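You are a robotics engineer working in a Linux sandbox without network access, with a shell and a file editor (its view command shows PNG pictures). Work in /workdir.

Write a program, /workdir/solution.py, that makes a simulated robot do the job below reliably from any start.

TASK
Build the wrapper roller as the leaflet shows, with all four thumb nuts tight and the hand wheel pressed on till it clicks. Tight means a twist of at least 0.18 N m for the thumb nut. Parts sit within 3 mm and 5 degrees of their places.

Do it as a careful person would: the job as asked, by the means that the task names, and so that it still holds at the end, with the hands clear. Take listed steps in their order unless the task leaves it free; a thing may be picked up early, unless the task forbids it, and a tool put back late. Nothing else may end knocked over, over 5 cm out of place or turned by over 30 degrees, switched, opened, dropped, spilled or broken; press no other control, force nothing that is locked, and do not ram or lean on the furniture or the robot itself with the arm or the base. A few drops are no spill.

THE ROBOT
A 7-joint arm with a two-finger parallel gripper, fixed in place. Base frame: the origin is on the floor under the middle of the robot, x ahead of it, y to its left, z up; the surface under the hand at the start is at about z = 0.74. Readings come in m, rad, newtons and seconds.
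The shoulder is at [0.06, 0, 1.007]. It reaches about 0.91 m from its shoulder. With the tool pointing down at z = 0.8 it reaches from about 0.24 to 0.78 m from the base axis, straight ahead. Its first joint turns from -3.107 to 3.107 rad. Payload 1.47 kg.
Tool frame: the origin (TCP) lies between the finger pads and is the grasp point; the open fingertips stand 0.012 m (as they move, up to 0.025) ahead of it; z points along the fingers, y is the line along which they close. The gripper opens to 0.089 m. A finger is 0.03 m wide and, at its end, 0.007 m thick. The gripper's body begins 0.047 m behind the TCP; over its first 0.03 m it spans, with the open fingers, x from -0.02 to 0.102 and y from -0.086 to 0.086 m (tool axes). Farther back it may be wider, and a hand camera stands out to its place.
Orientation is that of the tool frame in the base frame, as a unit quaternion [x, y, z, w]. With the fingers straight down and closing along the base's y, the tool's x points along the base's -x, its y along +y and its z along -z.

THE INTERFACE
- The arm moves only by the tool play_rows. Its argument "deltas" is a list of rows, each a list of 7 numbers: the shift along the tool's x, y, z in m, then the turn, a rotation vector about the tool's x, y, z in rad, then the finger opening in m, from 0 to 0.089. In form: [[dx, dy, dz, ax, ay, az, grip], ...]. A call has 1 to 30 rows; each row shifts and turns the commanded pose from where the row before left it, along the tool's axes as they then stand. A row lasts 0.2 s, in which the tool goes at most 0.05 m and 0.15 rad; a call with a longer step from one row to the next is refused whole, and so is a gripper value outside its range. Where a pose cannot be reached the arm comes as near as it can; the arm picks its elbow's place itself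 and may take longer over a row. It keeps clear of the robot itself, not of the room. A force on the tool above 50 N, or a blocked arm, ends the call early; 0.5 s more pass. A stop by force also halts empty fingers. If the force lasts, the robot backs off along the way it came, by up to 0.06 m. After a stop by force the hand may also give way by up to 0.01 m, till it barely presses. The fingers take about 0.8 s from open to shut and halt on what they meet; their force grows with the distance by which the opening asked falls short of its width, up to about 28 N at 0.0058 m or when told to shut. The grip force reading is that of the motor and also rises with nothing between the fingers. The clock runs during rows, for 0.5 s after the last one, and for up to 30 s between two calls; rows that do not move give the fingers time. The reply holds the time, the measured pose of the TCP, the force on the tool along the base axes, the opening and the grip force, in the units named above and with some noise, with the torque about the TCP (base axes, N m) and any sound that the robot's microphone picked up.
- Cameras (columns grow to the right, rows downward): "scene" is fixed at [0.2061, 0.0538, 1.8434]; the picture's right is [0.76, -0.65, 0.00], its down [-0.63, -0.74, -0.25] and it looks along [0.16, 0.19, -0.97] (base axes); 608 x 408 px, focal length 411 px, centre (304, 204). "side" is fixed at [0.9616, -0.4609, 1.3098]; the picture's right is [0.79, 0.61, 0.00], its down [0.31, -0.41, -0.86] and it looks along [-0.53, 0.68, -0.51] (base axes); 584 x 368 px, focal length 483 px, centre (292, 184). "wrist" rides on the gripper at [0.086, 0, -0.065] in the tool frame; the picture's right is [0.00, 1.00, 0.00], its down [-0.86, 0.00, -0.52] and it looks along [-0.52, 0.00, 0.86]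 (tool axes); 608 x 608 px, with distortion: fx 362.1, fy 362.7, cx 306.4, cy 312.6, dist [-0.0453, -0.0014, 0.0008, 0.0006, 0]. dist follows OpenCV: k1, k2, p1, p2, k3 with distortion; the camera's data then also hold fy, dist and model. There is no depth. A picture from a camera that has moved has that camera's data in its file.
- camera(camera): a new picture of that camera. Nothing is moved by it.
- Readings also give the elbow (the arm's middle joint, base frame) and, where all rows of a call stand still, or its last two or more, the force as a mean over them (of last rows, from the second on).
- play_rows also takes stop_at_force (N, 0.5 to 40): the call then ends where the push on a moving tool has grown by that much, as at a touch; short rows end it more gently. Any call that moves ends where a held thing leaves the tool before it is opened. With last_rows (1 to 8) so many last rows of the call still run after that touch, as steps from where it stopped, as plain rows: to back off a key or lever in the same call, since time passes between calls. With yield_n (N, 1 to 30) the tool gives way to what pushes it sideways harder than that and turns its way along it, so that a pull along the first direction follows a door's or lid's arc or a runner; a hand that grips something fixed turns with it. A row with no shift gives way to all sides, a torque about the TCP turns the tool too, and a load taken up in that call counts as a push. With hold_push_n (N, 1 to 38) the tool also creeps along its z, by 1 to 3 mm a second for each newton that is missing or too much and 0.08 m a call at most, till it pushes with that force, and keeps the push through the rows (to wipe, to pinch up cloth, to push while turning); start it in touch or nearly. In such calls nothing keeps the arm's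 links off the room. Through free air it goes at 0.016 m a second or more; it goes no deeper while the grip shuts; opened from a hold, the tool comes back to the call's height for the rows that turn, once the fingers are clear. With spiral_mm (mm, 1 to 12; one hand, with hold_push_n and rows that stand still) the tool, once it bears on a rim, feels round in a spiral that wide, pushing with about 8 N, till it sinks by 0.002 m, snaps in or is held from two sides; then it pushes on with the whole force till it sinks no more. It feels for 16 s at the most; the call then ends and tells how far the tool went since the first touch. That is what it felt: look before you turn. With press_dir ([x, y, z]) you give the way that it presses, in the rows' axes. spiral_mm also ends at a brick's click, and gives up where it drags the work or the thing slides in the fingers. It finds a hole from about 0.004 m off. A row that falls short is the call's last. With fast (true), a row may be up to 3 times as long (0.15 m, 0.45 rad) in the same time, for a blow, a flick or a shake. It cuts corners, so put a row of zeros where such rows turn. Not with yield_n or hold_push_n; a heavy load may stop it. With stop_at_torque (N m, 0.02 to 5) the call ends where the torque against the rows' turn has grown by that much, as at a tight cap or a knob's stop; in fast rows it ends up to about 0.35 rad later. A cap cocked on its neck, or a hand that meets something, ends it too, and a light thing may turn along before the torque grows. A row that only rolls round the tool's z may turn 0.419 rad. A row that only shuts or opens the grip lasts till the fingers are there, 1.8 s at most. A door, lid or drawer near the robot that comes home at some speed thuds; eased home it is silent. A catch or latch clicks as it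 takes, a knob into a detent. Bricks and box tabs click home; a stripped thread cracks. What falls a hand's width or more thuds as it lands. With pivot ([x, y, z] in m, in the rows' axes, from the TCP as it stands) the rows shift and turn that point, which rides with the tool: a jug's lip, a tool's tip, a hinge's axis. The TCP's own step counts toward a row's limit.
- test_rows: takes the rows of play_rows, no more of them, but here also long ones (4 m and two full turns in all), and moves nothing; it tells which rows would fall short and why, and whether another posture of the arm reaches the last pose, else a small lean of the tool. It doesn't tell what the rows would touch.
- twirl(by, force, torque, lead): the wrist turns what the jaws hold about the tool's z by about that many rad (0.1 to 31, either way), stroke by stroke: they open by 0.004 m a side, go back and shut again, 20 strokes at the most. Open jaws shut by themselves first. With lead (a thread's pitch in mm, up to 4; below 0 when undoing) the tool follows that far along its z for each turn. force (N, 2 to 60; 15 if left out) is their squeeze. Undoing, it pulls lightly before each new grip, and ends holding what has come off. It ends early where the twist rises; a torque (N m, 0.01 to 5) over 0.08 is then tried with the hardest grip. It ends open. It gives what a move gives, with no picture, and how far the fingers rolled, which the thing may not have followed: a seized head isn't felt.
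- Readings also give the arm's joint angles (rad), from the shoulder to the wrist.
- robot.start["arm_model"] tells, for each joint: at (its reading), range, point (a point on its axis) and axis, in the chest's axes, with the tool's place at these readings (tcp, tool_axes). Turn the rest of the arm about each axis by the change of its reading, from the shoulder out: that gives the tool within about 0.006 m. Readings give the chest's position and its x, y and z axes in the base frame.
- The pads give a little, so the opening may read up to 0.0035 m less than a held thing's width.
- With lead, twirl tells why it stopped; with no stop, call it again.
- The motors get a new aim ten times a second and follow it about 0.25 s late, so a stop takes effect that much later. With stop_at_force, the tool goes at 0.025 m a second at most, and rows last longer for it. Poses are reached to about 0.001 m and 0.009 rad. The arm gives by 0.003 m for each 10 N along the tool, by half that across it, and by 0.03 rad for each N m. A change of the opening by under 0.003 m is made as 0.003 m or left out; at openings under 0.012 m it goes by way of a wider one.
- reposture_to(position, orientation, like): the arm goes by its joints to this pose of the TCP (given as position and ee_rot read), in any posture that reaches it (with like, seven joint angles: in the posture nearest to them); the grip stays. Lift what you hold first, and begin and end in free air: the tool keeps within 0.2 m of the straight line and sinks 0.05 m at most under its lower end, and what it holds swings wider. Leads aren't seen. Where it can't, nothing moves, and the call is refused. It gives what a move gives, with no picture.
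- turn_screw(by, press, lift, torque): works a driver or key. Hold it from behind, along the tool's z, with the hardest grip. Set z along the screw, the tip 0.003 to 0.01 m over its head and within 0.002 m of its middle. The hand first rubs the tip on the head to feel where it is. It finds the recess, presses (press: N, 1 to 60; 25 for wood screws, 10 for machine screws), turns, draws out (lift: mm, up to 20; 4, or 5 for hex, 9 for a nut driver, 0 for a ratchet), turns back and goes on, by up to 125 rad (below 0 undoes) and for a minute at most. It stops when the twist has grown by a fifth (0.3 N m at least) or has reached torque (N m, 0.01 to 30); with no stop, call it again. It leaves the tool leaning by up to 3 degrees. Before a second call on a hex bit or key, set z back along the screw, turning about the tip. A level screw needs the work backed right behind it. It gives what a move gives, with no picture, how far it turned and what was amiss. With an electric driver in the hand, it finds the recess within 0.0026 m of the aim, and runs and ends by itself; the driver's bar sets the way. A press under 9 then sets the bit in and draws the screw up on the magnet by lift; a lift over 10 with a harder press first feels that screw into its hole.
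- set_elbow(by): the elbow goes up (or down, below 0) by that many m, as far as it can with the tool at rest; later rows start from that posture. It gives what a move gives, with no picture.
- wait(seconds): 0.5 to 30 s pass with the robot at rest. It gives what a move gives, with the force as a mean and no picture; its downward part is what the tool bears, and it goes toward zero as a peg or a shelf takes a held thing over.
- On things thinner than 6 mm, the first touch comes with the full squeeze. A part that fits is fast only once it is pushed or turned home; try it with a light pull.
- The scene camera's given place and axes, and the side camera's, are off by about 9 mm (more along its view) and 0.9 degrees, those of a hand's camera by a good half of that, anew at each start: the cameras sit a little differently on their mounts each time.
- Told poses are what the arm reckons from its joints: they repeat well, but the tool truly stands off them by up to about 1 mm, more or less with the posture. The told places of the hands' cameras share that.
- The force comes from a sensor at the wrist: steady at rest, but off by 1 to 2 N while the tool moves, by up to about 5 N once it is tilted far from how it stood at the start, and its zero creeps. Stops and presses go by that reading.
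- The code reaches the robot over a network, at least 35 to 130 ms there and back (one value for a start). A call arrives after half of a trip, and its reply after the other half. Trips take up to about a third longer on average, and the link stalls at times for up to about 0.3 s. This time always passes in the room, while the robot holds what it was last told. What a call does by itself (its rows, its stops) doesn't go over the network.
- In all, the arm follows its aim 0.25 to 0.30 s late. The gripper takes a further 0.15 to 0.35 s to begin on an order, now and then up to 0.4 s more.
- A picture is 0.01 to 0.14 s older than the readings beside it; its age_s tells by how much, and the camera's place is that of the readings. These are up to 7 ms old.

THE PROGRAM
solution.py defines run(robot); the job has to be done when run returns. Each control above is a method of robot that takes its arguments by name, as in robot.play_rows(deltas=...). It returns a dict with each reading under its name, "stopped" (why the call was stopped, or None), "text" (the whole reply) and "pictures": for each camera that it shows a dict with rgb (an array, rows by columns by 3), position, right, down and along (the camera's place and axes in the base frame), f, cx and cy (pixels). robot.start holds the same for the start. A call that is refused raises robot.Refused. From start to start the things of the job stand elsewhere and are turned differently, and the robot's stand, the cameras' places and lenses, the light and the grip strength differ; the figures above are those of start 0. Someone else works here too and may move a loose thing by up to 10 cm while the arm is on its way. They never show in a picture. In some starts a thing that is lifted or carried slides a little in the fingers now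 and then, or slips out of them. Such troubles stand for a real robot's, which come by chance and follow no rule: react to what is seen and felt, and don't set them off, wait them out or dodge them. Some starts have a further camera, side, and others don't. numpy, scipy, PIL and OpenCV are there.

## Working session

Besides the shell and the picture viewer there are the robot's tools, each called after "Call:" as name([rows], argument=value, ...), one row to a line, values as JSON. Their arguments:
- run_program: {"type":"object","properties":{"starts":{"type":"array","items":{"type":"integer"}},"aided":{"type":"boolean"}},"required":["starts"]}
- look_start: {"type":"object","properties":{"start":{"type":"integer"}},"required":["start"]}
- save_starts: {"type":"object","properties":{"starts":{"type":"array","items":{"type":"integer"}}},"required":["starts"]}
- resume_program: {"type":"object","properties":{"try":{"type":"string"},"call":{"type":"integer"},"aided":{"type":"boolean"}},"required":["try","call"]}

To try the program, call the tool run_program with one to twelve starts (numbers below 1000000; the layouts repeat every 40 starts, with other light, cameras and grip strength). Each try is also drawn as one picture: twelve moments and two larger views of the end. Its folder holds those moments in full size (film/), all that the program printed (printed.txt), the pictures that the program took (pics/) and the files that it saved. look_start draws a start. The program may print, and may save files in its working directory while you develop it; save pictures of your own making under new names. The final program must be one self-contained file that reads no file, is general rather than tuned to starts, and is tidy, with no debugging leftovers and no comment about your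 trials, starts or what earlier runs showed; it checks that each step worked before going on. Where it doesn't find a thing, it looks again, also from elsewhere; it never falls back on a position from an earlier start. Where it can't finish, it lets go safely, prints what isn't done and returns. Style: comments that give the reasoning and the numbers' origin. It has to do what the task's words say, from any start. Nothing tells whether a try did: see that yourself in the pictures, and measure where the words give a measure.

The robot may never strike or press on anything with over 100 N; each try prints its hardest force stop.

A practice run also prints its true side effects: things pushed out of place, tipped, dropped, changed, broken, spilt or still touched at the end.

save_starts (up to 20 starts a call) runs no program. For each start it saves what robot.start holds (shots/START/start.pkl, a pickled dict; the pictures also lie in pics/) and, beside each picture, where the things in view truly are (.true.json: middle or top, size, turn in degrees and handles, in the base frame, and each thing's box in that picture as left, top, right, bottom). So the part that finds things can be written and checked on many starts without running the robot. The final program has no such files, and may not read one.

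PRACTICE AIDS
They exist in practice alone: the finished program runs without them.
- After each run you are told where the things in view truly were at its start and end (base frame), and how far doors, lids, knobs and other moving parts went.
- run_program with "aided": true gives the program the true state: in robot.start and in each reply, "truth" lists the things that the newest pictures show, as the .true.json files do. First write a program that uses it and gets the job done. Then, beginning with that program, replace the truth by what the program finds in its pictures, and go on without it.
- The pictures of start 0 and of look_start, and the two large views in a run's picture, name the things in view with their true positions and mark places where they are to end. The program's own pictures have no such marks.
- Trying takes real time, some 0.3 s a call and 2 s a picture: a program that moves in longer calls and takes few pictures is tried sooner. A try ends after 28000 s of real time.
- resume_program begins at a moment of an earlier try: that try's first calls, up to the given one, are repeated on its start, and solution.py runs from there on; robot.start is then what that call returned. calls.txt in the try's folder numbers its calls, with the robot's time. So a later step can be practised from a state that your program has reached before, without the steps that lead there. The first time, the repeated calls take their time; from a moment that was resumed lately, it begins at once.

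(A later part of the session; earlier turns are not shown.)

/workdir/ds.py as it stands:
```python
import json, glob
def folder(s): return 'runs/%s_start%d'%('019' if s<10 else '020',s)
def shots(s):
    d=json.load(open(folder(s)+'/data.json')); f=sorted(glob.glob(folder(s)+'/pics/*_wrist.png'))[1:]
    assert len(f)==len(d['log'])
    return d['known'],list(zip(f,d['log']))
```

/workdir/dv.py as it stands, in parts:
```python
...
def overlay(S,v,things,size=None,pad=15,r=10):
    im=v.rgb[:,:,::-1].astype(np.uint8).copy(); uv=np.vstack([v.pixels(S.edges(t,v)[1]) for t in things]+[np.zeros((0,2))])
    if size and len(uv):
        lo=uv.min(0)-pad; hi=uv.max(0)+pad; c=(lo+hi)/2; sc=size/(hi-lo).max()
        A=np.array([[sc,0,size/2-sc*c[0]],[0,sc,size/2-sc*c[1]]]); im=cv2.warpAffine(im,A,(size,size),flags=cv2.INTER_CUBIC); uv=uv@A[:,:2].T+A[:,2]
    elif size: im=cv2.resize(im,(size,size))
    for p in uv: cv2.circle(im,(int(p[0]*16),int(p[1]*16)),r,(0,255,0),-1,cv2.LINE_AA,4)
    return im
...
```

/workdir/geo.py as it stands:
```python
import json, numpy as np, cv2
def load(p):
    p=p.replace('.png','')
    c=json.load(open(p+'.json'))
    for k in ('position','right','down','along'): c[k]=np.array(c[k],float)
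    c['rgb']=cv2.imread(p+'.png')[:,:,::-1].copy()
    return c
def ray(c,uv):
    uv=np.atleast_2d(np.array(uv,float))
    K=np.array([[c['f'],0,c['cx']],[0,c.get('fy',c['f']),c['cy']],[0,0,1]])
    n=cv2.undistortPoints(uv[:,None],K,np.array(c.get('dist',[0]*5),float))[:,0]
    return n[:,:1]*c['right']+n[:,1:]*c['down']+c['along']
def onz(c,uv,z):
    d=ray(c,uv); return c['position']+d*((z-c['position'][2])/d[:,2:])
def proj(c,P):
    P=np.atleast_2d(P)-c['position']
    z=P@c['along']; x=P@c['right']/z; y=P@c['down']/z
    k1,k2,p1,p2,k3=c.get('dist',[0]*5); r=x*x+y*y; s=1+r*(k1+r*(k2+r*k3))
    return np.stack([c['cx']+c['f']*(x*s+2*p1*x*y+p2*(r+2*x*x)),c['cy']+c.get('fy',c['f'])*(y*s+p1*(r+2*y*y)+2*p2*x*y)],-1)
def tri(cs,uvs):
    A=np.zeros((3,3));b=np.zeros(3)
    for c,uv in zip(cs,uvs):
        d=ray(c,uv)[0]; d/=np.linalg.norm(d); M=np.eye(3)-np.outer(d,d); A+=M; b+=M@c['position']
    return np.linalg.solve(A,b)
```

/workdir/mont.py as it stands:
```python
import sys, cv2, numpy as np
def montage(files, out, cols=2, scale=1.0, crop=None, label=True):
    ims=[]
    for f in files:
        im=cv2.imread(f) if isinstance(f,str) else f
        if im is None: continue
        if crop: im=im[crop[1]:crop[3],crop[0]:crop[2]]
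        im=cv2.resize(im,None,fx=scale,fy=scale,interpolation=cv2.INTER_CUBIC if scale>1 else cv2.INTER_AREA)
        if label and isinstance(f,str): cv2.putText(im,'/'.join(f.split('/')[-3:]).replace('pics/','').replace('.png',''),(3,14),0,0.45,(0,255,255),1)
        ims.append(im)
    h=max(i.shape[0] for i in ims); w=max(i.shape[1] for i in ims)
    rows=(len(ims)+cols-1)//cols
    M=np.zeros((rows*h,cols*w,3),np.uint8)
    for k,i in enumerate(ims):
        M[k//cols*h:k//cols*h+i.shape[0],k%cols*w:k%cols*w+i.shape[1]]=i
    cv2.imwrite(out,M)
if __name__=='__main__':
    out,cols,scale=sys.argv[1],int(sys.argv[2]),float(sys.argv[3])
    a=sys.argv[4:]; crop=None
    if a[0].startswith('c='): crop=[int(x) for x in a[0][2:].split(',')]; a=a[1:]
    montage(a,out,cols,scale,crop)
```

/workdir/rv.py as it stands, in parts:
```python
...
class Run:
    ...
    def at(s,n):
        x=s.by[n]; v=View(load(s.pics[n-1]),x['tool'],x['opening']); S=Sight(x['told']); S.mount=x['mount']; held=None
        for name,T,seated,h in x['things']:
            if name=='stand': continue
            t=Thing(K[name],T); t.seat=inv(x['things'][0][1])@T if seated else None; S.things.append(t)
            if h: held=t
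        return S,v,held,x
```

```bash
cd /workdir; cat src/48_scout.py
```

```text
# --------------------------------------------------------------------------
# Looking round
# --------------------------------------------------------------------------

# The pads fix a held part across the fingers; along them it can slide and swing.
IN_HAND = np.array([4, 0.4, 4, 0.005, 0.15, 0.008])
AS_TAKEN = np.array([0.7, 0.3, 0.7, 0.005, 0.02, 0.008])
# The arm's own error of about 1 mm shows as a shift of the frame.
FRAME_SPREAD = np.array([2, 2, 0.7, 1e-4, 1e-4, 0.01])
IN_PLACE = 2.7          # mm; 3 are allowed
ANYHOW = np.array([5, 5, 5, 0.2, 0.2, 0.2])


def camera_pose(picture):
    axes = Rotation.from_matrix(np.c_[picture['right'], picture['down'], picture['along']])
    return rigid(axes.as_matrix(), 1e3 * np.array(picture['position']))


class Scout:
    """Moves the wrist camera about and keeps track of where everything is."""

    def __init__(self, robot):
        self.robot, self.arm = robot, Arm(robot)
        self.sight = Sight(inv(self.arm.pose) @ camera_pose(robot.start['pictures']['wrist']))
        self.planner = Planner(self.sight)
        self.frame = self.view = None
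        self.held = None        # the plan whose part is in the hand
        self.lost_at = None     # where a part has gone missing

    def go(self, goal):
        load = self.held and self.held.follow(self.arm.aim)
        self.arm.travel(self.planner.route(self.arm.aim, goal, self.arm.opening, load), goal)

    def set_fingers(self, opening):
        """Rises first, till the empty fingers have room to move."""
        if opening != self.arm.grip:
            around = self.planner.obstacles()
            tools = (within_reach(shifted(self.arm.aim, z * UP)) for z in range(15, 200, 15))
            if around.room(self.arm.aim, SWEEP) < 8:
                self.arm.move(next((tool for tool in tools if around.room(tool, SWEEP) > 8), self.arm.aim))
            self.arm.fingers(opening)

    def look(self, tool=None):
        if tool is not None:
            self.go(tool)
        self.arm.rest()
        picture = self.robot.camera(camera='wrist')['pictures']['wrist']
        self.view = View(picture, camera_pose(picture) @ inv(self.sight.told_mount), self.arm.opening)
        if self.held:
            self.held.follow(self.view.tool)
        return self.view

    def ring(self, radius, azimuths, tilt):
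        """Views from 400 mm over the table, along a circle round the robot."""
        views = []
        for azimuth in azimuths:
            tool = downward([0, 0, 0], azimuth + np.pi, np.radians(tilt))
            eye = apply(pose(*SHOULDER[:2], TABLE + 400, azimuth), [radius, 0, 0])
            views.append(self.look(shifted(tool, eye - apply(tool, self.sight.mount[:3, 3]))))
        return views

    def overview(self, offset):
        """An inner ring over the whole table, an outer one round the red frame."""
        views = self.ring(420, np.radians(offset + np.arange(100, -71, -34)), -22)
        centre = self.frame.middle() if self.frame else self.sight.middle_of('red', views)
        return views + self.ring(600, azimuth_of(centre) + np.radians(offset + np.arange(-42, 55, 24)), -26)

    def views_of(self, target, distance, headings, tilts=(0, -10, 10, -20, 20, -30, -40)):
        """A view from each heading, from farther off where there is no room."""
        eyes = [next((tool for more in (0, 35, 70, 110) for tool in self.planner.eyes(target, distance + more, tilts, [heading])),
                     None) for heading in headings]
        return [self.look(tool) for tool in eyes if tool is not None]

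    def loose(self, kinds=PARTS):
        return [t for t in self.sight.things if t.kind in kinds and t.seat is None]

    def lacking(self, kind):
        return kind.count - sum(t.kind is kind for t in self.sight.things)

    def add(self, thing):
        self.sight.things.append(thing)
        if thing.kind.stand and abs(thing.pose[2, 3] - TABLE - thing.kind.stance[2, 3]) < 2:
            thing.stand = Thing(Kind('stand', 1, None, thing.kind.stand), thing.pose)
            self.sight.things.append(thing.stand)

    def survey(self):
        """Finds the frame, learns from it how the camera really sits, then finds the parts."""
        sight, views = self.sight, []
        self.set_fingers(WIDEST)
        for offset in (0, -15):
            views += self.overview(offset)
            self.frame = sight.find_frame(views)
            if self.frame:
                break
        else:
            raise Unfinished('the frame was not found')
        self.frame.seat = pose()
        sight.things.append(self.frame)
        sight.things += sight.find(LEAFLET, views, 1.15 * self.frame.middle(), 300, colour=0.15)[:1]
        near = self.views_of(self.frame.pose[:3, 3] + 60 * UP, 240, (300, 240, 180, 120, 60))
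        sight.fit(self.frame, views + near, LEVEL, WIDE_SEARCH[1:], calibrate=True)
        for again in (False, True):
            if again and any(map(self.lacking, PARTS)):
                views += self.overview(-15)
            for kind in filter(self.lacking, PARTS):
                for thing in sight.find(kind, views, 0.9 * self.frame.middle(), 560)[:self.lacking(kind)]:
                    self.add(thing)
        laid_out = np.vstack([t.skin() for t in sight.things if t.kind is not LEAFLET])
        self.planner.patch = patch(laid_out)
        self.planner.strangers = sight.strangers(views, patch(np.vstack([laid_out, [0, 0, 0]])))

    def lose(self, thing):
        self.sight.things.remove(thing)
        self.lost_at = np.r_[thing.middle()[:2], TABLE]

    def take_stock(self, views, centre, reach):
        """Checks the loose parts in view, as a falling one may have knocked
        them. Then looks for all that lack, lying anyhow on the table or the plate."""
        sight = self.sight
        for thing in self.loose():
            if sum(sight.edges(thing, view)[3].sum() for view in views) > 60:
                was = thing.middle()
                sight.fit(thing, views)
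                if sight.support(thing, views) < 0.45:
                    sight.things.remove(thing)
                thing.unsure |= norm(thing.middle() - was) > 3
        strangers = cKDTree(self.planner.strangers[:, :2])
        for kind, floor in itertools.product(PARTS, (0, 14)):
            if self.lacking(kind):
                stances = [shifted(T, floor * UP) for T in kind.stances + [kind.stance] * bool(kind.stand)]
                found = sight.find(kind, views, *((self.frame.middle(), 150) if floor else (centre, reach)), stances)
                found = [t for t in found if strangers.query(t.middle()[:2])[0] > 10 and self.floor_at(t.middle()) == floor]
                for thing in found[:self.lacking(kind)]:
                    thing.unsure = True
                    self.add(thing)

    def floor_at(self, point):
        return 14 * (PLATE.depth(apply(inv(self.frame.pose), [[*point[:2], TABLE + 7]]))[0] > 0)

    def search(self, kind):
        """Looks round the place where a part went missing, then over the whole table."""
        self.set_fingers(WIDEST)
        if self.lost_at is not None:
            self.take_stock(self.views_of(self.lost_at, 340, (280, 215, 145, 80)), self.lost_at, 230)
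        self.lost_at = None
        for offset in (0, -15):
            if self.lacking(kind):
                self.take_stock(self.overview(offset), 0.9 * self.frame.middle(), 560)
        if not self.loose([kind]):
            raise Unfinished(f'no {kind.name} was found')

    def examine(self, thing):
        """Near, slanting views settle how a part lies."""
        sight, kind, middle = self.sight, thing.kind, thing.middle()
        self.set_fingers(WIDEST)
        views = self.views_of(middle, 130 + 1.2 * thing.shape.radius, (320, 250, 180, 110, 40), (20, 10, 0, -10, -20, -30))
        place = pose(*middle[:2], TABLE + self.floor_at(middle))
        starts = [place @ pose(yaw=yaw) @ pose(*-apply(T, thing.shape.middle)[:2]) @ T
                  for T in kind.stances for yaw in np.radians(range(0, 360, 30))]
        sight.best_fit(thing, views, [thing.pose] + starts, ON_TABLE)
        level, support = thing.pose, sight.support(thing, views)
        # It may also lean on something.
        if sight.best_fit(thing, views, [level], ANYHOW) < support + 0.06:
            thing.pose = level
        # A bearing's outline is the same upside down; only its grooves differ.
        ends = [thing.pose @ spin([angle, 0, 0], thing.shape.middle) for angle in (0, np.pi)]
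        if sight.best_fit(thing, views, ends, reaches=()) < 0.4:
            self.lose(thing)
            raise Setback(f'the {kind.name} was not at its place')
        thing.pose = max((thing.pose @ turn for turn, cost in kind.alike if not cost), key=lambda T: T[2, 2].round(2))
        thing.unsure = False

    def see_frame(self, views):
        """Brings the frame's pose up to date; if it has been moved, finds it anew."""
        sight, frame = self.sight, self.frame
        level = pose(*frame.pose[:2, 3], TABLE, yaw_of(frame.pose))
        moved = sight.best_fit(frame, views, [level], FRAME_SPREAD) < 0.4
        if moved:
            views = self.views_of(frame.middle(), 330, (260, 180, 100))
            starts = [T @ spin(turn * UP, frame.shape.middle) for turn in (0, np.pi)
                      for T in sight.candidates(FRAME, FRAME.stance, views, frame.middle(), 160, 2)]
            sight.best_fit(frame, views, [level] + starts, LEVEL, WIDE_SEARCH)
        for thing in sight.things:
            if thing.seat is not None:
                thing.pose = frame.pose @ thing.seat
        if moved:
            raise Setback('the frame was not at its place')

    def see_load(self, view):
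        """Finds how the part sits in the fingers, and returns the support. One view tells its distance
        only to a few mm, so the pose in which it was taken counts unless it has clearly slid."""
        sight, plan, thing = self.sight, self.held, self.held.thing
        axes, taken = view.tool @ pose(*plan.hold.point), view.tool @ plan.as_taken
        steady = sight.best_fit(thing, [view], [taken], AS_TAKEN, axes=axes), thing.pose
        slides = itertools.product((-6, 0, 6), range(-5, 21, 5), (-0.4, -0.2, 0, 0.2, 0.4))
        starts = [axes @ twist([x, 0, z, 0, swing, 0]) @ inv(axes) @ taken for x, z, swing in slides]
        slid = sight.best_fit(thing, [view], starts, IN_HAND, axes=axes), thing.pose
        support, thing.pose = slid if slid[0] > steady[0] + 0.16 else steady
        plan.in_hand = inv(view.tool) @ thing.pose
        return support

    def inspect(self, thing):
        """Looks at a part that was let go at its seat, from where most of it shows.
        Returns how far it is out of place, or None if it is not to be seen."""
        sight = self.sight

        def in_view(tool):
            view = copy.copy(self.view)
            view.tool, view.fingers = tool, finger_shape(WIDEST)
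            return sight.edges(thing, view)[3].sum()

        self.set_fingers(WIDEST)
        eyes = [tool for distance in (150, 220) for tool in self.planner.eyes(
            thing.middle(), distance + thing.shape.radius, (-20, 0, 15), range(40, 321, 20))]
        eyes.sort(key=in_view, reverse=True)
        out = thing.kind.entry / norm(thing.kind.entry)
        spread, views, offset = np.r_[0.7 + 4 * out, 0.03, 0.03, 0.03], [], None
        while eyes and len(views) < 3:
            # One view leaves the distance open, so in doubt others from elsewhere are added.
            views.append(self.look(eyes[0]))
            eyes = [tool for tool in eyes if tool[:3, 0] @ self.view.tool[:3, 0] < 0.5]
            self.see_frame(views)
            seated, axes = thing.pose, rigid(self.frame.pose[:3, :3], thing.middle())
            home = sight.best_fit(thing, views, [seated], spread, (4, 3, 2, 2), axes), thing.pose
            starts = [shifted(seated, d * axes[:3, :3] @ out) for d in steps(4, norm(thing.kind.entry), 4)]
            proud = sight.best_fit(thing, views, starts, spread, (4, 3, 2, 2), axes), thing.pose
            support, thing.pose = proud if proud[0] > home[0] + 0.1 else home
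            offset = norm(thing.middle() - axes[:3, 3]) if support > 0.33 else None
            if offset is not None and offset < 2:
                break
        if offset is not None and offset < IN_PLACE:
            thing.pose = self.frame.pose @ thing.seat
        return offset
```

```bash
cd /workdir; cat src/50_job.py; cat src/x_log.py
```

```text
# --------------------------------------------------------------------------
# Building
# --------------------------------------------------------------------------

TWIST = 0.26            # N m that a nut is twirled to; 0.18 are asked
TIGHT = 0.21            # N m that it must then be seen to bear: 0.18 and the sensor's noise


class Job(Scout):
    def __init__(self, robot):
        super().__init__(robot)
        self.placed = None      # the plan whose part was let go at the present seat

    def choose(self, kind, seat):
        """Best a part goes straight to its seat; else it is set down where
        it is handier; else a neighbour is cleared out of the way."""
        planner, things = self.planner, sorted(self.loose([kind]), key=lambda t: t.relays)
        plans = itertools.chain(
            (planner.direct(t, self.frame, seat, 1.5 if t.relays else 5) for t in things),
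            (planner.relay(t, 5) for t in things),
            (planner.direct(t, self.frame, seat, 1.5) for t in things),
            (planner.relay(t, 1.5) for t in things),
            (planner.relay(t, 1.5, near) for near in (things[0].skin(), self.frame.skin())
             for t in self.loose() if t.kind is not kind and cKDTree(near).query(t.middle())[0] < 90))
        plan = next(filter(None, plans), None)
        if not plan:
            raise Unfinished(f'no {kind.name} can be taken')
        return plan

    def take(self, plan):
        """Looks at the part once more from 90 mm off, grips it and lifts it."""
        arm, thing = self.arm, plan.thing
        self.set_fingers(plan.hold.width + GAPE)
        expected = thing.middle()
        view = self.look(within_reach(plan.grasp() @ pose(z=-90)))
        support = self.sight.best_fit(thing, [view], [thing.pose], ON_TABLE)
        if support < 0.35 or norm(thing.middle() - expected) > 6:
            self.lose(thing)
            raise Setback(f'the {thing.kind.name} was not at its place')
        arm.move(plan.grasp() @ pose(z=-35), stop_at_force=8)
        arm.settle(plan.grasp() @ pose(z=-35))
        try:
            self.grip(plan)
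        except Setback:
            self.lose(thing)
            raise
        arm.move(shifted(arm.aim, 25 * UP), step=10)

    def grip(self, plan):
        self.arm.move(plan.grasp(), step=10, stop_at_force=6)
        self.arm.fingers(0)
        if abs(self.arm.opening - plan.hold.width) > min(4, 0.7 * plan.hold.width):
            raise Setback(f'the fingers missed the {plan.thing.kind.name}')
        self.held, self.arm.load = plan, self.arm.opening

    def lower(self, goal, along, force, beyond=3):
        """Moves on till the touch; returns how far the tool stands short of the goal."""
        self.arm.feel(shifted(goal, beyond * along), step=5, stop_at_force=force)
        return (goal[:3, 3] - self.arm.pose[:3, 3]) @ along

    def release(self, gape):
        width, self.arm.load, self.held = self.arm.load, 0, None
        self.arm.fingers(width + gape)

    def set_down(self, plan):
        self.held, thing = plan, plan.thing
        self.see_load(self.look(within_reach(shifted(plan.release(), 30 * UP))))
        self.lower(plan.release(), -UP, 4)
        self.release(GAPE)
        thing.pose, thing.stand, thing.unsure = plan.goal, None, True
        thing.relays += 1
        self.arm.move(self.arm.aim @ pose(z=-35), step=15)

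    def insert(self, plan):
        """Lines the part up over its seat, by two looks at it and the frame together."""
        arm, kind = self.arm, plan.thing.kind
        entry, boxes = self.frame.pose[:3, :3] @ kind.entry, hand_boxes(plan.hold.width + 1)
        plan.tries += 1
        self.go(within_reach(shifted(plan.release(), entry + 25 * UP)))
        for _ in range(2):
            view = self.look()
            self.see_frame([view])
            if self.see_load(view) < 0.4 or not self.planner.built(plan.thing).merit(
                    [shifted(plan.release(), kind.early * UP), shifted(plan.release(), entry)], boxes, 2):
                raise Setback(f'the {kind.name} has slid too far in the fingers')
            arm.move(shifted(plan.release(), entry), step=10, stop_at_force=6)
        arm.settle(shifted(plan.release(), entry))
        self.push_home(plan)

    def push_home(self, plan):
        """Where the part catches on a rim, a spiral finds the way in."""
        arm, kind = self.arm, plan.thing.kind
        along = -self.frame.pose[:3, :3] @ kind.entry / norm(kind.entry)
        goal, arm.heard = shifted(plan.release(), kind.early * UP), ''
        for force in (12, 16, 20) if kind is WHEEL else (8, 8, 10):
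            short = self.lower(goal, along, force, force / 2 if kind is WHEEL else 0 if kind.early else 3)
            if short >= kind.slack and 'snap' not in arm.heard:
                arm.spiral(along)
                short = (goal - arm.pose)[:3, 3] @ along
            if 'snap' in arm.heard if kind is WHEEL else short < kind.slack:
                break
        else:
            # What does not come out again under a light pull is let go and looked at.
            if arm.feel(shifted(arm.aim, (short + kind.early - norm(kind.entry)) * along), step=3, stop_at_force=8):
                raise Setback(f'the {kind.name} did not go home')
        # Less room is left beside the feed table than beside the others.
        self.release(3.5 if kind is FEED else 6)
        self.place(plan)
        arm.move(shifted(arm.aim, (40 if kind is WHEEL else kind.entry[2] + 12) * UP), step=15)

    def place(self, plan):
        self.placed, plan.thing.seat, plan.thing.pose = plan, plan.goal, self.frame.pose @ plan.goal

    def push_again(self, plan):
        """Grips a part that stands proud of its seat and pushes once more."""
        self.set_fingers(plan.hold.width + 6)
        self.go(shifted(plan.grasp(), 45 * UP))
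        self.grip(plan)
        self.placed = plan.thing.seat = None
        self.push_home(plan)

    def over_stud(self, nut, tips, heading):
        return downward(apply(self.frame.pose, [*nut.seat[:2, 3], tips + tip_length(26)]), heading)

    def tighten(self, nut):
        """Twirls the nut down, two turns at a time. The fingertips stay 2 mm over
        the yoke's block, which leaves them 4 mm of the nut at the end."""
        arm, tips, heading = self.arm, 139.8, azimuth_of(nut.middle()) + np.pi
        self.set_fingers(38)
        self.go(self.over_stud(nut, 160, heading))
        for _ in range(9):
            arm.fingers(max(arm.grip, 38))
            arm.move(*arc(polar(arm.aim), polar(self.over_stud(nut, tips, heading))), step=10)
            arm.settle(self.over_stud(nut, tips, heading))
            stop = arm.twirl(4 * np.pi, TWIST)
            if 'nothing' in stop:
                tips -= 1.5
            elif stop:
                nut.seat[2, 3], nut.tight = NUT_DOWN, self.is_tight(nut)
                if nut.tight:
                    return arm.move(shifted(arm.aim, 35 * UP), step=15)
                tips += 0.7
        raise Setback('a thumb nut did not come tight')

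    def is_tight(self, nut):
        """Measures the twist with a deep grip, for which there is room beside the
        yoke's block as long as the fingers close within 13 degrees of the rollers' axis."""
        arm = self.arm
        heading = min(yaw_of(self.frame.pose) + np.radians([103, 283]),
                      key=lambda h: abs(polar(self.over_stud(nut, 142, h))[5] + 0.2))
        arm.fingers(38)
        arm.move(*arc(polar(arm.aim), polar(self.over_stud(nut, 142, heading))))
        arm.settle(self.over_stud(nut, 142, heading))
        arm.move(self.over_stud(nut, 133.5, heading), step=5, stop_at_force=5)
        zero = arm.reply['ft_torque'][2]
        arm.fingers(0)
        for _ in range(10):
            arm.move(arm.aim @ spin([0, 0, 0.045]))
            arm.rest()
            tight = arm.reply['ft_torque'][2] - zero > TIGHT
            if tight:
                break
        arm.fingers(38)
        arm.move(shifted(arm.aim, 9 * UP), step=5)
        return tight

    def draw_frame_in(self):
        """Hooks the fingertips behind the plate and slides the frame within reach."""
        arm, frame = self.arm, self.frame
        hook, pull = self.planner.pull(frame)
        swept = np.vstack([frame.skin() + share * pull for share in (0, 0.5, 1)])
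        for thing in self.loose():
            plan = patch(swept).depth(thing.skin()).max() > -10 and self.planner.relay(thing, 1.5, swept)
            if plan and thing.relays < 2:
                self.take(plan)
                return self.set_down(plan)
        self.set_fingers(HOOK_OPENING)
        self.see_frame([self.look(within_reach(shifted(hook, 90 * UP)))])
        hook, pull = self.planner.pull(frame)
        arm.move(shifted(hook, 25 * UP), stop_at_force=8)
        arm.settle(shifted(hook, 25 * UP))
        arm.move(hook, step=5, stop_at_force=5)
        # The stretched arm gives by 10 mm and rides up on the plate, so strokes are short.
        way, stroke = pull / norm(pull), min(norm(pull), 16)
        arm.feel(shifted(hook, (17 + 1.3 * stroke) * way), step=3, stop_at_force=35)
        frame.pose = shifted(frame.pose, stroke * way)
        arm.move(shifted(arm.aim, -18 * way + 6 * UP), step=5)
        arm.move(shifted(arm.aim, 90 * UP), step=15)
        self.see_frame([self.look()])

    def back_off(self):
        """After a setback: notes a loss, and gets the hand into free air."""
        arm, plan = self.arm, self.held
        if plan and not arm.load:
            self.held, thing = None, plan.follow(arm.pose)
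            if plan.frame and norm((arm.pose - plan.release())[:2, 3]) < 10:
                self.place(plan)
            else:
                self.lose(thing)
        elif not plan:
            arm.fingers(max(arm.grip, arm.opening + 6))
        if arm.pose[2, 3] < TABLE + 200:
            arm.feel(within_reach(shifted(arm.aim, 40 * UP)), step=10)

    def advance(self, kind, seat):
        """Does what a step needs next, as things stand; True once it is seen to be done."""
        if self.held:
            if self.held.frame and self.held.tries < 2:
                self.insert(self.held)
            else:
                self.set_down(self.planner.put_away(self.held))
        elif self.placed:
            thing = self.placed.thing
            offset = self.inspect(thing)
            if offset is None:
                self.placed = None
                self.lose(thing)
            elif kind is NUT and not (thing.tight and offset < IN_PLACE):
                self.tighten(thing)
            elif offset >= IN_PLACE:
                self.push_again(self.placed)
            else:
                self.placed = None
                return True
        elif self.lost_at is not None or not self.loose([kind]):
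            self.search(kind)
        elif any(t.unsure for t in self.loose([kind])):
            self.examine(next(t for t in self.loose([kind]) if t.unsure))
        elif reach_to_nuts(self.frame.pose) < SPARE_REACH and self.planner.pull(self.frame):
            self.draw_frame_in()
        else:
            plan = self.choose(kind, seat)
            self.take(plan)
            if not plan.frame:
                self.set_down(plan)
        return False

    def build_in(self, kind, seat):
        troubled = False
        for _ in range(40):
            try:
                if troubled:
                    troubled = False
                    self.back_off()
                if self.advance(kind, seat):
                    return
            except (Setback, self.robot.Refused) as setback:
                print(f'Setback: {setback}')
                troubled = True
        raise Unfinished(f'the {kind.name} could not be built in')

    def withdraw(self):
        """Sets down what the hand still holds, and takes the hand clear."""
        with contextlib.suppress(Setback, Unfinished, self.robot.Refused):
            if self.held and self.arm.load:
                self.set_down(self.planner.put_away(self.held))
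        self.arm.load = 0
        self.arm.feel(within_reach(shifted(self.arm.aim, 60 * UP)))


def run(robot):
    job, undone = Job(robot), list(STEPS)
    try:
        job.survey()
        while undone:
            job.build_in(*undone[0])
            undone.pop(0)
        print('The wrapper roller is built.')
    except (Setback, Unfinished, robot.Refused) as reason:
        print(f"Stopped: {reason}. Not done: {', '.join(kind.name for kind, _ in undone)}.")
    job.withdraw()


import time as _time, pickle as _pickle, traceback as _tb
_log=open('log.txt','w'); _S=dict(job=None,pic=0,truth=None,n=0,fits=[]); _print=print
def _w(*a):
    j=_S['job']; _print('t%4.0f c%3d'%(j.arm.reply['time'],_S['n']) if j else '',*a,file=_log,flush=True)
def print(*a): _w('PRINT',*a); _print(*a)
def _v(T): return '[%.1f %.1f %.1f | %.1f %.1f %.1f]'%(*T[:3,3],*np.degrees(rotvec(T)))
def _u(t): return '%s(%.0f %.0f %.0f up %.2f %.2f %.2f)'%(t.kind.name[:5],*t.middle(),*t.pose[2,:3])
def _rel(T):
    j=_S['job']; return inv(j.frame.pose)@T if j.frame else T
def _state(r):
    F=_rel(rigid(np.eye(3)))
    ex=[l.replace('the force on the tool changed by as much as was asked','TOUCH').split('; the commanded')[0] for l in r['text'].split('\n') if not l.startswith(('time','position','ee_rot','wrist_force','mean force','ft_torque','opening','grasp_force','joint','elbow','chest','truth'))]
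    return '%s F%s T%s o%.1f q7 %.1f %s'%(np.round(apply(F,1e3*np.array(r['position'])),1).tolist(),np.round(F[:3,:3]@r['wrist_force'],1).tolist(),np.round(F[:3,:3]@r['ft_torque'],2).tolist(),1e3*r['opening'],r['joint angles'][6],' | '.join(ex))
def _wrap(cls,name,before=None,after=None):
    f=getattr(cls,name)
    def g(self,*a,**k):
        c=before(self,*a,**k) if before else None
        r=f(self,*a,**k)
        if after: after(self,r,c,*a,**k)
        return r
    setattr(cls,name,g)
class _Robot:
    def __init__(s,r): s.r=r; s.start=r.start; s.Refused=r.Refused
    def __getattr__(s,n):
        def g(**k):
            r=getattr(s.r,n)(**k); _S['n']+=1
            if n=='camera': _S['pic']+=1; _S['truth']=r.get('truth')
            elif r['stopped'] or 'heard' in r['text'] or n=='twirl': _w('    stop',_state(r))
            elif n=='wait' and _S.get('tq') is not None: _S['tq'].append(r['ft_torque'][2])
            return r
        return g
def _init(s,r,c,robot): _S['job']=s
_wrap(Job,'__init__',after=_init)
_wrap(Arm,'fingers',after=lambda s,r,c,o:o==0 and _w('    shut',_state(s.reply)))
def _sv(s,r,c):
    _w('survey: frame',_v(s.frame.pose),'mount',_v(inv(s.sight.told_mount)@s.sight.mount),'strangers',len(s.planner.strangers),'lacking',[k.name for k in PARTS if s.lacking(k)],'leaflet',any(t.kind is LEAFLET for t in s.sight.things))
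_wrap(Job,'survey',after=_sv)
_states=[]
def _look(s,r,c,*a):
    _states.append(dict(pic=_S['pic'],tool=r.tool,opening=s.arm.opening,mount=s.sight.mount,told=s.sight.told_mount,truth=_S['truth'],call=_S['n'],strangers=s.planner.strangers if _S['pic']<22 else None,
        things=[(t.kind.name,t.pose,t.seat is not None,bool(s.held and s.held.thing is t)) for t in s.sight.things]))
_wrap(Job,'look',after=_look)
_wrap(Sight,'best_fit',after=lambda s,r,c,*a,**k:_S['fits'].append(r))
def _f(n): return ' '.join('%.2f'%x for x in _S['fits'][-n:])
def _true(t,T=None,R=None):
    c=apply(t.pose if T is None else T,t.shape.middle); o=[(norm(1e3*np.array(k['centre'])-c),k) for k in _S['truth'] or [] if t.kind.name.split()[-1] in k['name']]
    if not o or min(x[0] for x in o)>200: return ''
    k=min(o,key=lambda x:x[0])[1]; return 'true %s'%np.round((_rel(np.eye(4))[:3,:3] if R is None else R)@(1e3*np.array(k['centre'])-c),1).tolist()
_wrap(Job,'see_frame',before=lambda s,v:s.frame.pose,after=lambda s,r,c,v:_w('    frame p%d'%_S['pic'],_v(inv(c)@s.frame.pose),_f(1)))
def _sl(s,r,c,v):
    p=s.held; A=pose(*p.hold.point); _w('    load  p%d'%_S['pic'],_v(inv(A)@p.in_hand@inv(p.as_taken)@A),_f(2),'o%.1f'%s.arm.opening,_true(p.thing,v.tool@p.as_taken,v.tool[:3,:3].T))
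_wrap(Job,'see_load',after=_sl)
_wrap(Job,'take',before=lambda s,p:_w('TAKE',_u(p.thing),'final' if p.frame else 'RELAY','hold w%.0f c%.1f lean %.0f'%(p.hold.width,p.hold.cost,np.degrees(np.arccos(-p.grasp()[2,2].clip(-1,1))))))
_wrap(Job,'grip',before=lambda s,p:_w('    aim   p%d'%_S['pic'],_f(1),_true(p.thing)))
_wrap(Job,'lower',after=lambda s,r,c,*a:_w('    short %.1f'%r))
_wrap(Job,'lose',before=lambda s,t:_w('LOSE',_u(t),'p%d'%_S['pic'],_f(1),_true(t)))
_wrap(Job,'take_stock',before=lambda s,*a:list(s.sight.things),after=lambda s,r,c,*a:_w('STOCK p%d gone'%_S['pic'],[_u(t) for t in c if t not in s.sight.things],'unsure',[_u(t)+_true(t) for t in s.loose() if t.unsure]))
_wrap(Job,'examine',after=lambda s,r,c,t:_w('EXAMINE p%d'%_S['pic'],_u(t),_f(3),_true(t)))
_wrap(Job,'inspect',before=lambda s,t:_S['pic'],after=lambda s,r,c,t:_w('INSPECT p%d'%_S['pic'],t.kind.name[:5],'n%d'%(_S['pic']-c),'off',r if r is None else round(r,1),_f(2),_true(t)))
def _t0(s,n): _S['tq']=[]
def _t1(s,r,c,n): _w('    torque',np.round(_S['tq'],2).tolist(),r); _S['tq']=None
_wrap(Job,'is_tight',before=_t0,after=_t1)
for _n in ('draw_frame_in','push_again','set_down'): _wrap(Job,_n,before=lambda s,*a,_n=_n:_w(_n.upper()))
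_run=run
def run(robot):
    t0=_time.process_time()
    try: _run(_Robot(robot))
    except Exception: _w(_tb.format_exc()); _print('CRASH',_tb.format_exc()[-300:])
    _w('END cpu %.0f'%(_time.process_time()-t0)); _pickle.dump(_states,open('states.pkl','wb'))
```

```bash
cd /workdir; grep -c 'load ' runs/026_start*/log.txt; grep END runs/026_start*/log.txt; cat rv.py; sleep 240; cat v/o1 v/o2
```

```text
runs/026_start1/log.txt:36
runs/026_start2/log.txt:36
runs/026_start3/log.txt:34
runs/026_start4/log.txt:34
runs/026_start5/log.txt:35
runs/026_start57/log.txt:36
runs/026_start7/log.txt:37
runs/026_start8/log.txt:35
runs/026_start1/log.txt:t2353 c1221 END cpu 245
runs/026_start2/log.txt:t2672 c1380 END cpu 306
runs/026_start3/log.txt:t2346 c1151 END cpu 218
runs/026_start4/log.txt:t2248 c1131 END cpu 210
runs/026_start5/log.txt:t2318 c1174 END cpu 208
runs/026_start57/log.txt:t2429 c1256 END cpu 227
runs/026_start7/log.txt:t2185 c1139 END cpu 222
runs/026_start8/log.txt:t2332 c1164 END cpu 202
"replay helpers for logged runs"
from dv import *
K={k.name:k for k in PARTS+[FRAME,LEAFLET]}
class Run:
    def __init__(s,folder):
        s.d='/workdir/runs/'+folder; s.st=pickle.load(open(s.d+'/states.pkl','rb')); s.pics=sorted(glob.glob(s.d+'/pics/*_wrist.png'),key=lambda f:int(f.split('/')[-1].split('_')[0]))[1:]
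        s.by={x['pic']:x for x in s.st}
    def at(s,n):
        x=s.by[n]; v=View(load(s.pics[n-1]),x['tool'],x['opening']); S=Sight(x['told']); S.mount=x['mount']; held=None
        for name,T,seated,h in x['things']:
            if name=='stand': continue
            t=Thing(K[name],T); t.seat=inv(x['things'][0][1])@T if seated else None; S.things.append(t)
            if h: held=t
        return S,v,held,x
```

```bash
cd /workdir; export OMP_NUM_THREADS=1 OPENBLAS_NUM_THREADS=1; python st.py l 026; sleep 120; cat v/o1 v/o2
```

```text
start1 62 upper 0.54 0.66 [ 0.4 -0.9 -1.3] 6.4s
start1 79 yoke 0.50 0.57 [-7.7  9.2 -3.6] 7.5s
start1 82 yoke 0.61 0.63 [-7.7  9.2 -3.6] 6.7s
start1 83 yoke 0.62 0.61 [-7.8  9.3 -3.6] 6.9s
start1 91 thumb 0.49 0.61 [ 0.7 -1.1 -3.9] 5.5s
start1 96 thumb 0.54 0.69 [ 3.  -3.   6.4] 4.6s
start1 97 thumb 0.51 0.68 [ 1.  -0.8  4. ] 5.1s
start1 101 thumb 0.40 0.55 [ 0.9 -0.6 -5.8] 5.6s
start1 102 thumb 0.43 0.59 [-1.3  2.2 -2.9] 5.6s
start2 27 drive 0.71 0.74 [ 5.  -0.8  1.1] 5.9s
start2 90 black 0.37 0.77 [ 0.2  3.6 -1.3] 5.9s
start2 91 black 0.37 0.76 [ 0.2  3.6 -1.2] 6.2s
start2 95 gear  0.74 0.85 [-1.5  1.2  1. ] 5.6s
start2 106 thumb 0.56 0.70 [ 0.4  0.3 -3.2] 4.7s
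start2 107 thumb 0.55 0.69 [ 0.6 -0.5  2.4] 5.2s
start2 122 thumb 0.48 0.63 [-0.7 -1.4  3.6] 5.8s
start2 126 feed  0.51 0.81 [-1.8 -0.6 -0.3] 8.5s
start2 127 feed  0.52 0.81 [-1.8 -0.6 -0.4] 8.2s
start3 38 upper 0.56 0.66 [ 7.  -1.5 -0.5] 6.7s
start3 66 yoke 0.47 0.63 [-1.4  2.4 -0.4] 7.5s
start3 70 yoke 0.55 0.61 [-6.6  4.6 -0.5] 7.1s
start3 74 thumb 0.53 0.72 [-2.8  0.9  4.4] 5.1s
start3 79 thumb 0.46 0.62 [-0.3 -1.4 -3. ] 5.7s
start3 80 thumb 0.40 0.59 [-3.8  2.2 -4.1] 5.7s
start3 89 thumb 0.49 0.62 [ 0.9 -2.5 -7.7] 5.4s
start3 94 feed  0.29 0.75 [0.4 5.4 1. ] 8.3s
start3 95 feed  0.31 0.80 [0.4 5.5 0.9] 8.1s
start4 40 upper 0.68 0.75 [ 7.2 -1.4  0.8] 6.8s
start4 65 yoke 0.59 0.64 [-6.9  4.9 -1. ] 7.4s
start4 66 yoke 0.58 0.65 [-7.8  7.1 -3.1] 7.8s
start4 70 yoke 0.52 0.63 [-1.1  0.7 -0.7] 7.3s
start4 73 thumb 0.56 0.69 [ 0.2 -1.2  5. ] 4.9s
start4 74 thumb 0.55 0.68 [ 0.  -1.   3.9] 5.2s
start4 79 thumb 0.45 0.57 [-0.2 -0.8  4.2] 5.7s
start4 83 thumb 0.61 0.74 [ 0.9 -1.5 -3.5] 4.8s
start4 84 thumb 0.61 0.75 [-0.  -0.8  5. ] 5.2s
start4 88 thumb 0.47 0.61 [ 0.3 -1.1  5.7] 5.6s
start4 89 thumb 0.51 0.68 [ 0.4 -1.4  4.8] 5.7s
start4 93 feed  0.47 0.65 [-0.1  3.  -0.2] 9.7s
start4 94 feed  0.60 0.76 [ -0.    4.5 -26.7] 9.2s
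brass 18 steady [0.59 0.61 0.64] best [0.62 0.64 0.67]
drive 8 steady [0.56 0.59 0.62] best [0.62 0.64 0.69]
white 18 steady [0.68 0.72 0.77] best [0.68 0.73 0.78]
upper 8 steady [0.54 0.56 0.67] best [0.63 0.65 0.67]
black 16 steady [0.37 0.5  0.7 ] best [0.65 0.68 0.74]
gear  8 steady [0.7  0.72 0.77] best [0.72 0.73 0.82]
yoke 16 steady [0.47 0.51 0.59] best [0.57 0.6  0.62]
thumb 32 steady [0.4  0.45 0.54] best [0.55 0.58 0.66]
feed  8 steady [0.29 0.3  0.51] best [0.65 0.72 0.78]
hand  8 steady [0.54 0.54 0.59] best [0.56 0.57 0.59]
start5 45 upper 0.55 0.66 [ 7.3 -1.8  1.8] 6.2s
start5 80 thumb 0.57 0.69 [ 1.6 -1.4  4.7] 4.6s
start5 81 thumb 0.57 0.68 [ 1.7 -1.4  5. ] 5.0s
start5 85 thumb 0.54 0.68 [-0.3  0.8 -4.3] 5.5s
start5 86 thumb 0.45 0.58 [-0.1  0.5 -3.4] 5.6s
start7 50 black 0.43 0.64 [  0.6  11.1 -15.4] 6.6s
start7 51 black 0.41 0.64 [  0.1  11.7 -15.5] 6.6s
start7 52 black 0.29 0.70 [  0.2  11.6 -15.4] 3.7s
start7 67 yoke 0.53 0.57 [-8.   9.1 -4.1] 7.5s
start7 68 yoke 0.52 0.62 [-7.8  8.8 -3.6] 7.5s
start7 72 yoke 0.52 0.57 [-8.   9.1 -3.5] 7.6s
start7 80 thumb 0.36 0.51 [-0.9 -0.5 -3.8] 6.0s
start7 81 thumb 0.34 0.52 [-1.6  0.4 -4.3] 6.2s
start8 34 drive 0.67 0.78 [ 0.8 -1.9  0.4] 6.3s
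start8 62 yoke 0.58 0.62 [-7.5  6.8 -1.2] 7.0s
start8 65 yoke 0.59 0.62 [-7.5  6.9 -1.6] 7.0s
start8 66 yoke 0.55 0.60 [-7.3  6.7 -1.5] 7.0s
start8 69 thumb 0.57 0.72 [ 1.1 -1.1  3.1] 4.7s
start8 70 thumb 0.58 0.75 [ 1.3 -1.2  4.2] 4.9s
start8 74 thumb 0.54 0.73 [ 1.2 -1.3  4.4] 5.6s
start8 75 thumb 0.49 0.64 [ 0.9 -1.   2.7] 5.8s
start8 79 thumb 0.61 0.77 [ 1.7 -2.   4. ] 4.5s
start8 80 thumb 0.60 0.76 [ 1.6 -1.9  3.3] 4.9s
start8 84 thumb 0.56 0.77 [ 1.2 -2.2  4.3] 5.4s
start8 85 thumb 0.46 0.68 [ 1.  -2.   3.4] 5.5s
start57 36 drive 0.59 0.71 [ 0.4 -2.3  0.4] 5.8s
start57 37 drive 0.65 0.77 [-0.4 -1.8 -1.2] 5.7s
start57 44 white 0.63 0.76 [-0.7  3.4  0.4] 6.5s
start57 45 white 0.46 0.78 [-1.1  3.8  0.4] 6.4s
start57 49 upper 0.54 0.72 [-0.7 -2.2  1.2] 6.0s
start57 82 thumb 0.59 0.75 [-2.9  0.2  3.3] 5.8s
start57 83 thumb 0.37 0.70 [-0.7 -1.9  3.5] 6.0s
start57 87 thumb 0.58 0.74 [-2.6  1.1  2.6] 4.8s
start57 88 thumb 0.56 0.71 [-2.5  1.1  2.8] 5.2s
start57 92 thumb 0.54 0.70 [ 0.3 -1.6  4.1] 5.6s
start57 93 thumb 0.47 0.63 [ 0.1 -1.5  3.2] 5.5s
brass 18 steady [0.53 0.59 0.7 ] best [0.58 0.62 0.71]
drive 8 steady [0.59 0.59 0.64] best [0.63 0.64 0.72]
white 16 steady [0.46 0.65 0.73] best [0.67 0.72 0.75]
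upper 8 steady [0.54 0.55 0.6 ] best [0.62 0.64 0.68]
black 20 steady [0.29 0.43 0.71] best [0.64 0.64 0.72]
gear  8 steady [0.72 0.73 0.79] best [0.73 0.73 0.83]
yoke 16 steady [0.49 0.52 0.57] best [0.54 0.57 0.61]
thumb 32 steady [0.34 0.44 0.55] best [0.51 0.58 0.68]
feed  9 steady [0.73 0.74 0.79] best [0.76 0.78 0.82]
hand  8 steady [0.51 0.52 0.55] best [0.51 0.54 0.6 ]
```

```bash
cd /workdir; cat st.py; cat dv.py | head -60; grep -h -A8 'TAKE thumb' runs/026_start8/log.txt | cut -c1-170 | head -60
```

```text
import sys,re,glob,collections
d=collections.defaultdict(list)
fs=[f for a in sys.argv[2:] for f in sorted(glob.glob('/workdir/runs/%s*/log.txt'%a))]
for f in fs:
    k=None
    for l in open(f):
        m=re.search(r'TAKE (\w+)',l)
        if m: k=m.group(1)
        m=re.search(r'INSPECT p\d+ (\w+) +n(\d) off (\S+) (\S+) (\S+)',l)
        if m and 'i' in sys.argv[1]: d['i '+m.group(1)].append('%s/%s/%s%s'%(m.group(3),m.group(4)[1:],m.group(5)[1:],'' if m.group(2)=='1' else 'n'+m.group(2)))
        m=re.search(r'load +p\d+ \[(\S+) (\S+) (\S+) \| \S+ (\S+) \S+\] (\S+) (\S+) o\S+ ?(true \[(\S+), (\S+), (\S+)\])?',l)
        if m and 'l' in sys.argv[1] and m.group(7) and abs(float(m.group(8)))<20 and abs(float(m.group(9)))<20: d['l '+k].append('%.1f,%.1f>%s,%s'%(float(m.group(1)),float(m.group(3)),m.group(8),m.group(10)))
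        m=re.search(r'short (\S+)',l)
        if m and 's' in sys.argv[1]: d['s '+k].append('%.0f'%float(m.group(1)))
        m=re.search(r'aim +p\d+ (\S+)',l)
        if m and 'a' in sys.argv[1]: d['a '+k].append(m.group(1)[1:])
        m=re.search(r'frame p\d+ .*\] (\S+)',l)
        if m and 'f' in sys.argv[1] and float(m.group(1))<.6: d['f '+str(k)].append(m.group(1)[1:])
for k in sorted(d): print(k,' '.join(d[k] if k[0]!='l' else d[k][1::2]))
"dev helpers on the recorded surveys"
import time, json, pickle, glob, sys
exec(''.join(open(f).read() for f in sorted(glob.glob('/workdir/src/[0-9]*.py'))))
from ds import *
from geo import load
from mont import montage
D=np.radians
def told(p): return rigid(Rotation.from_matrix(np.c_[p['right'],p['down'],p['along']]).as_matrix(),1e3*p['position'])
def views(s):
    known,sh=shots(s); V=[]
    for f,l in sh:
        p=load(f); v=View(p,rigid(Rotation.from_quat(l['ee_rot']).as_matrix(),1e3*np.array(l['position'])),1e3*l['opening']); v.tag=l['tag']; v.told=told(p); v.name=f; V.append(v)
    return known,V
def truth(known,name):
    out=[]
    for k in known:
        if name.split()[-1] in k['name'] and name.split()[0] in k['name']:
            c=1e3*np.array(k['centre']); T=pose(c[0],c[1],740,D(k['yaw']))
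            T=T@{'frame':pose(10,-8.5),'drive roller':pose(-7.5,0,21),'upper roller':pose(3.5,0,21),'gear guard':pose(-5.7)}.get(name,pose())
            out.append(T)
    return out
def overlay(S,v,things,size=None,pad=15,r=10):
    im=v.rgb[:,:,::-1].astype(np.uint8).copy(); uv=np.vstack([v.pixels(S.edges(t,v)[1]) for t in things]+[np.zeros((0,2))])
    if size and len(uv):
        lo=uv.min(0)-pad; hi=uv.max(0)+pad; c=(lo+hi)/2; sc=size/(hi-lo).max()
        A=np.array([[sc,0,size/2-sc*c[0]],[0,sc,size/2-sc*c[1]]]); im=cv2.warpAffine(im,A,(size,size),flags=cv2.INTER_CUBIC); uv=uv@A[:,:2].T+A[:,2]
    elif size: im=cv2.resize(im,(size,size))
    for p in uv: cv2.circle(im,(int(p[0]*16),int(p[1]*16)),r,(0,255,0),-1,cv2.LINE_AA,4)
    return im
def fmt(T): return '(%.1f %.1f %.1f %.1f)'%(*T[:3,3],np.degrees(yaw_of(T)))
def v6(T): return np.round(np.r_[T[:3,3],np.degrees(rotvec(T))],2)
np.set_printoptions(suppress=True,linewidth=170)
t 918 c579 TAKE thumb(412 235 749 up -0.00 0.00 1.00) final hold w26 c0.0 lean 0
t 936 c593     aim   p68 0.73 
t 940 c595     shut [-27.8, -126.0, 32.0] F[0.1, 0.1, -0.3] T[-0.02, 0.04, 0.0] o26.7 q7 0.3 
t 946 c600     frame p69 [0.1 -0.1 -0.2 | 0.0 0.0 0.2] 0.72
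t 946 c600     load  p69 [0.1 -0.0 -0.0 | 0.0 0.1 0.0] 0.57 0.72 o26.7 
t 950 c603     frame p70 [0.1 -0.4 0.3 | -0.0 -0.0 0.0] 0.69
t 950 c603     load  p70 [0.1 -0.0 -0.0 | 0.0 0.0 0.0] 0.59 0.75 o26.7 
t 962 c613     short -0.0
t 973 c620     frame p71 [0.1 0.3 -0.1 | -0.0 0.0 -0.3] 0.69
--
t1268 c729 TAKE thumb(447 43 749 up -0.00 -0.00 1.00) final hold w26 c0.0 lean 0
t1291 c745     aim   p73 0.71 
t1294 c747     shut [113.0, -260.7, 32.2] F[-0.2, 0.1, -0.2] T[-0.01, 0.0, -0.02] o26.7 q7 0.1 
t1302 c753     frame p74 [-0.4 -0.2 0.1 | 0.0 0.0 0.1] 0.75
t1302 c753     load  p74 [0.0 0.0 -0.0 | 0.0 0.1 0.0] 0.54 0.72 o26.7 
t1307 c756     frame p75 [0.0 -0.0 0.1 | 0.0 0.0 0.0] 0.75
t1307 c756     load  p75 [0.0 -0.0 -0.1 | -0.0 -0.0 0.0] 0.49 0.63 o26.7 
t1319 c766     short -0.3
t1332 c774     frame p76 [0.7 -0.2 -0.2 | -0.0 -0.0 0.1] 0.75
--
t1562 c831 TAKE thumb(525 148 749 up -0.00 -0.00 1.00) final hold w26 c0.0 lean 0
t1578 c841     aim   p78 0.77 
t1582 c843     shut [114.4, -131.2, 31.1] F[0.1, 0.3, -0.3] T[-0.05, 0.06, -0.01] o26.7 q7 0.1 
t1588 c848     frame p79 [0.2 0.6 -0.0 | 0.0 0.0 -0.1] 0.71
t1588 c848     load  p79 [-0.1 0.1 -0.3 | 0.0 -0.1 0.0] 0.61 0.76 o26.7 
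t1592 c851     frame p80 [-0.1 -0.4 0.1 | -0.0 -0.0 0.1] 0.67
t1592 c851     load  p80 [-0.1 0.0 -0.3 | 0.0 -0.1 0.0] 0.60 0.76 o26.7 
t1604 c861     short -0.7
t1619 c870     frame p81 [-0.1 0.0 -0.3 | -0.0 -0.0 0.0] 0.72
--
t1900 c966 TAKE thumb(408 485 749 up -0.00 0.00 1.00) final hold w26 c0.0 lean 0
t1918 c980     aim   p83 0.76 
t1922 c982     shut [-176.8, 76.7, 30.9] F[-0.0, 0.6, -0.2] T[-0.12, 0.03, 0.02] o26.7 q7 -0.1 
t1928 c987     frame p84 [-0.4 0.3 0.1 | 0.0 -0.0 -0.2] 0.70
t1928 c987     load  p84 [1.0 0.0 -2.0 | 0.0 3.3 0.0] 0.56 0.76 o26.7 
t1933 c990     frame p85 [0.1 -0.2 0.1 | 0.0 0.0 -0.1] 0.64
t1933 c990     load  p85 [1.1 -0.0 -2.0 | 0.0 3.4 0.0] 0.47 0.68 o26.7 
t1944 c1000     stop [84.7, 29.6, 162.5] F[-0.2, 3.2, -0.5] T[-0.05, 0.0, -0.01] o26.7 q7 -0.4 stopped in row 4: TOUCH
t1946 c1000     short 0.7
```

```bash
cd /workdir; export OMP_NUM_THREADS=1 OPENBLAS_NUM_THREADS=1; cat mont.py; cat > t11.py <<'EOF'
from rv import *
ims=[]
for a in sys.argv[1:]:
    run,n=a.split(':'); r=Run(run); S,v,h,x=r.at(int(n))
    raw=overlay(S,v,[h],400,r=0); ims+= [overlay(S,v,[h],400,r=12)]
cv2.imwrite('v/a.png',np.vstack([np.hstack(ims[i:i+3]) for i in range(0,len(ims),3)]))
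EOF
python t11.py 026_start8:74 026_start8:75 026_start8:84 026_start7:80 026_start57:83 026_start3:80
```

```text
import sys, cv2, numpy as np
def montage(files, out, cols=2, scale=1.0, crop=None, label=True):
    ims=[]
    for f in files:
        im=cv2.imread(f) if isinstance(f,str) else f
        if im is None: continue
        if crop: im=im[crop[1]:crop[3],crop[0]:crop[2]]
        im=cv2.resize(im,None,fx=scale,fy=scale,interpolation=cv2.INTER_CUBIC if scale>1 else cv2.INTER_AREA)
        if label and isinstance(f,str): cv2.putText(im,'/'.join(f.split('/')[-3:]).replace('pics/','').replace('.png',''),(3,14),0,0.45,(0,255,255),1)
        ims.append(im)
    h=max(i.shape[0] for i in ims); w=max(i.shape[1] for i in ims)
    rows=(len(ims)+cols-1)//cols
    M=np.zeros((rows*h,cols*w,3),np.uint8)
    for k,i in enumerate(ims):
        M[k//cols*h:k//cols*h+i.shape[0],k%cols*w:k%cols*w+i.shape[1]]=i
    cv2.imwrite(out,M)
if __name__=='__main__':
    out,cols,scale=sys.argv[1],int(sys.argv[2]),float(sys.argv[3])
    a=sys.argv[4:]; crop=None
    if a[0].startswith('c='): crop=[int(x) for x in a[0][2:].split(',')]; a=a[1:]
    montage(a,out,cols,scale,crop)
```

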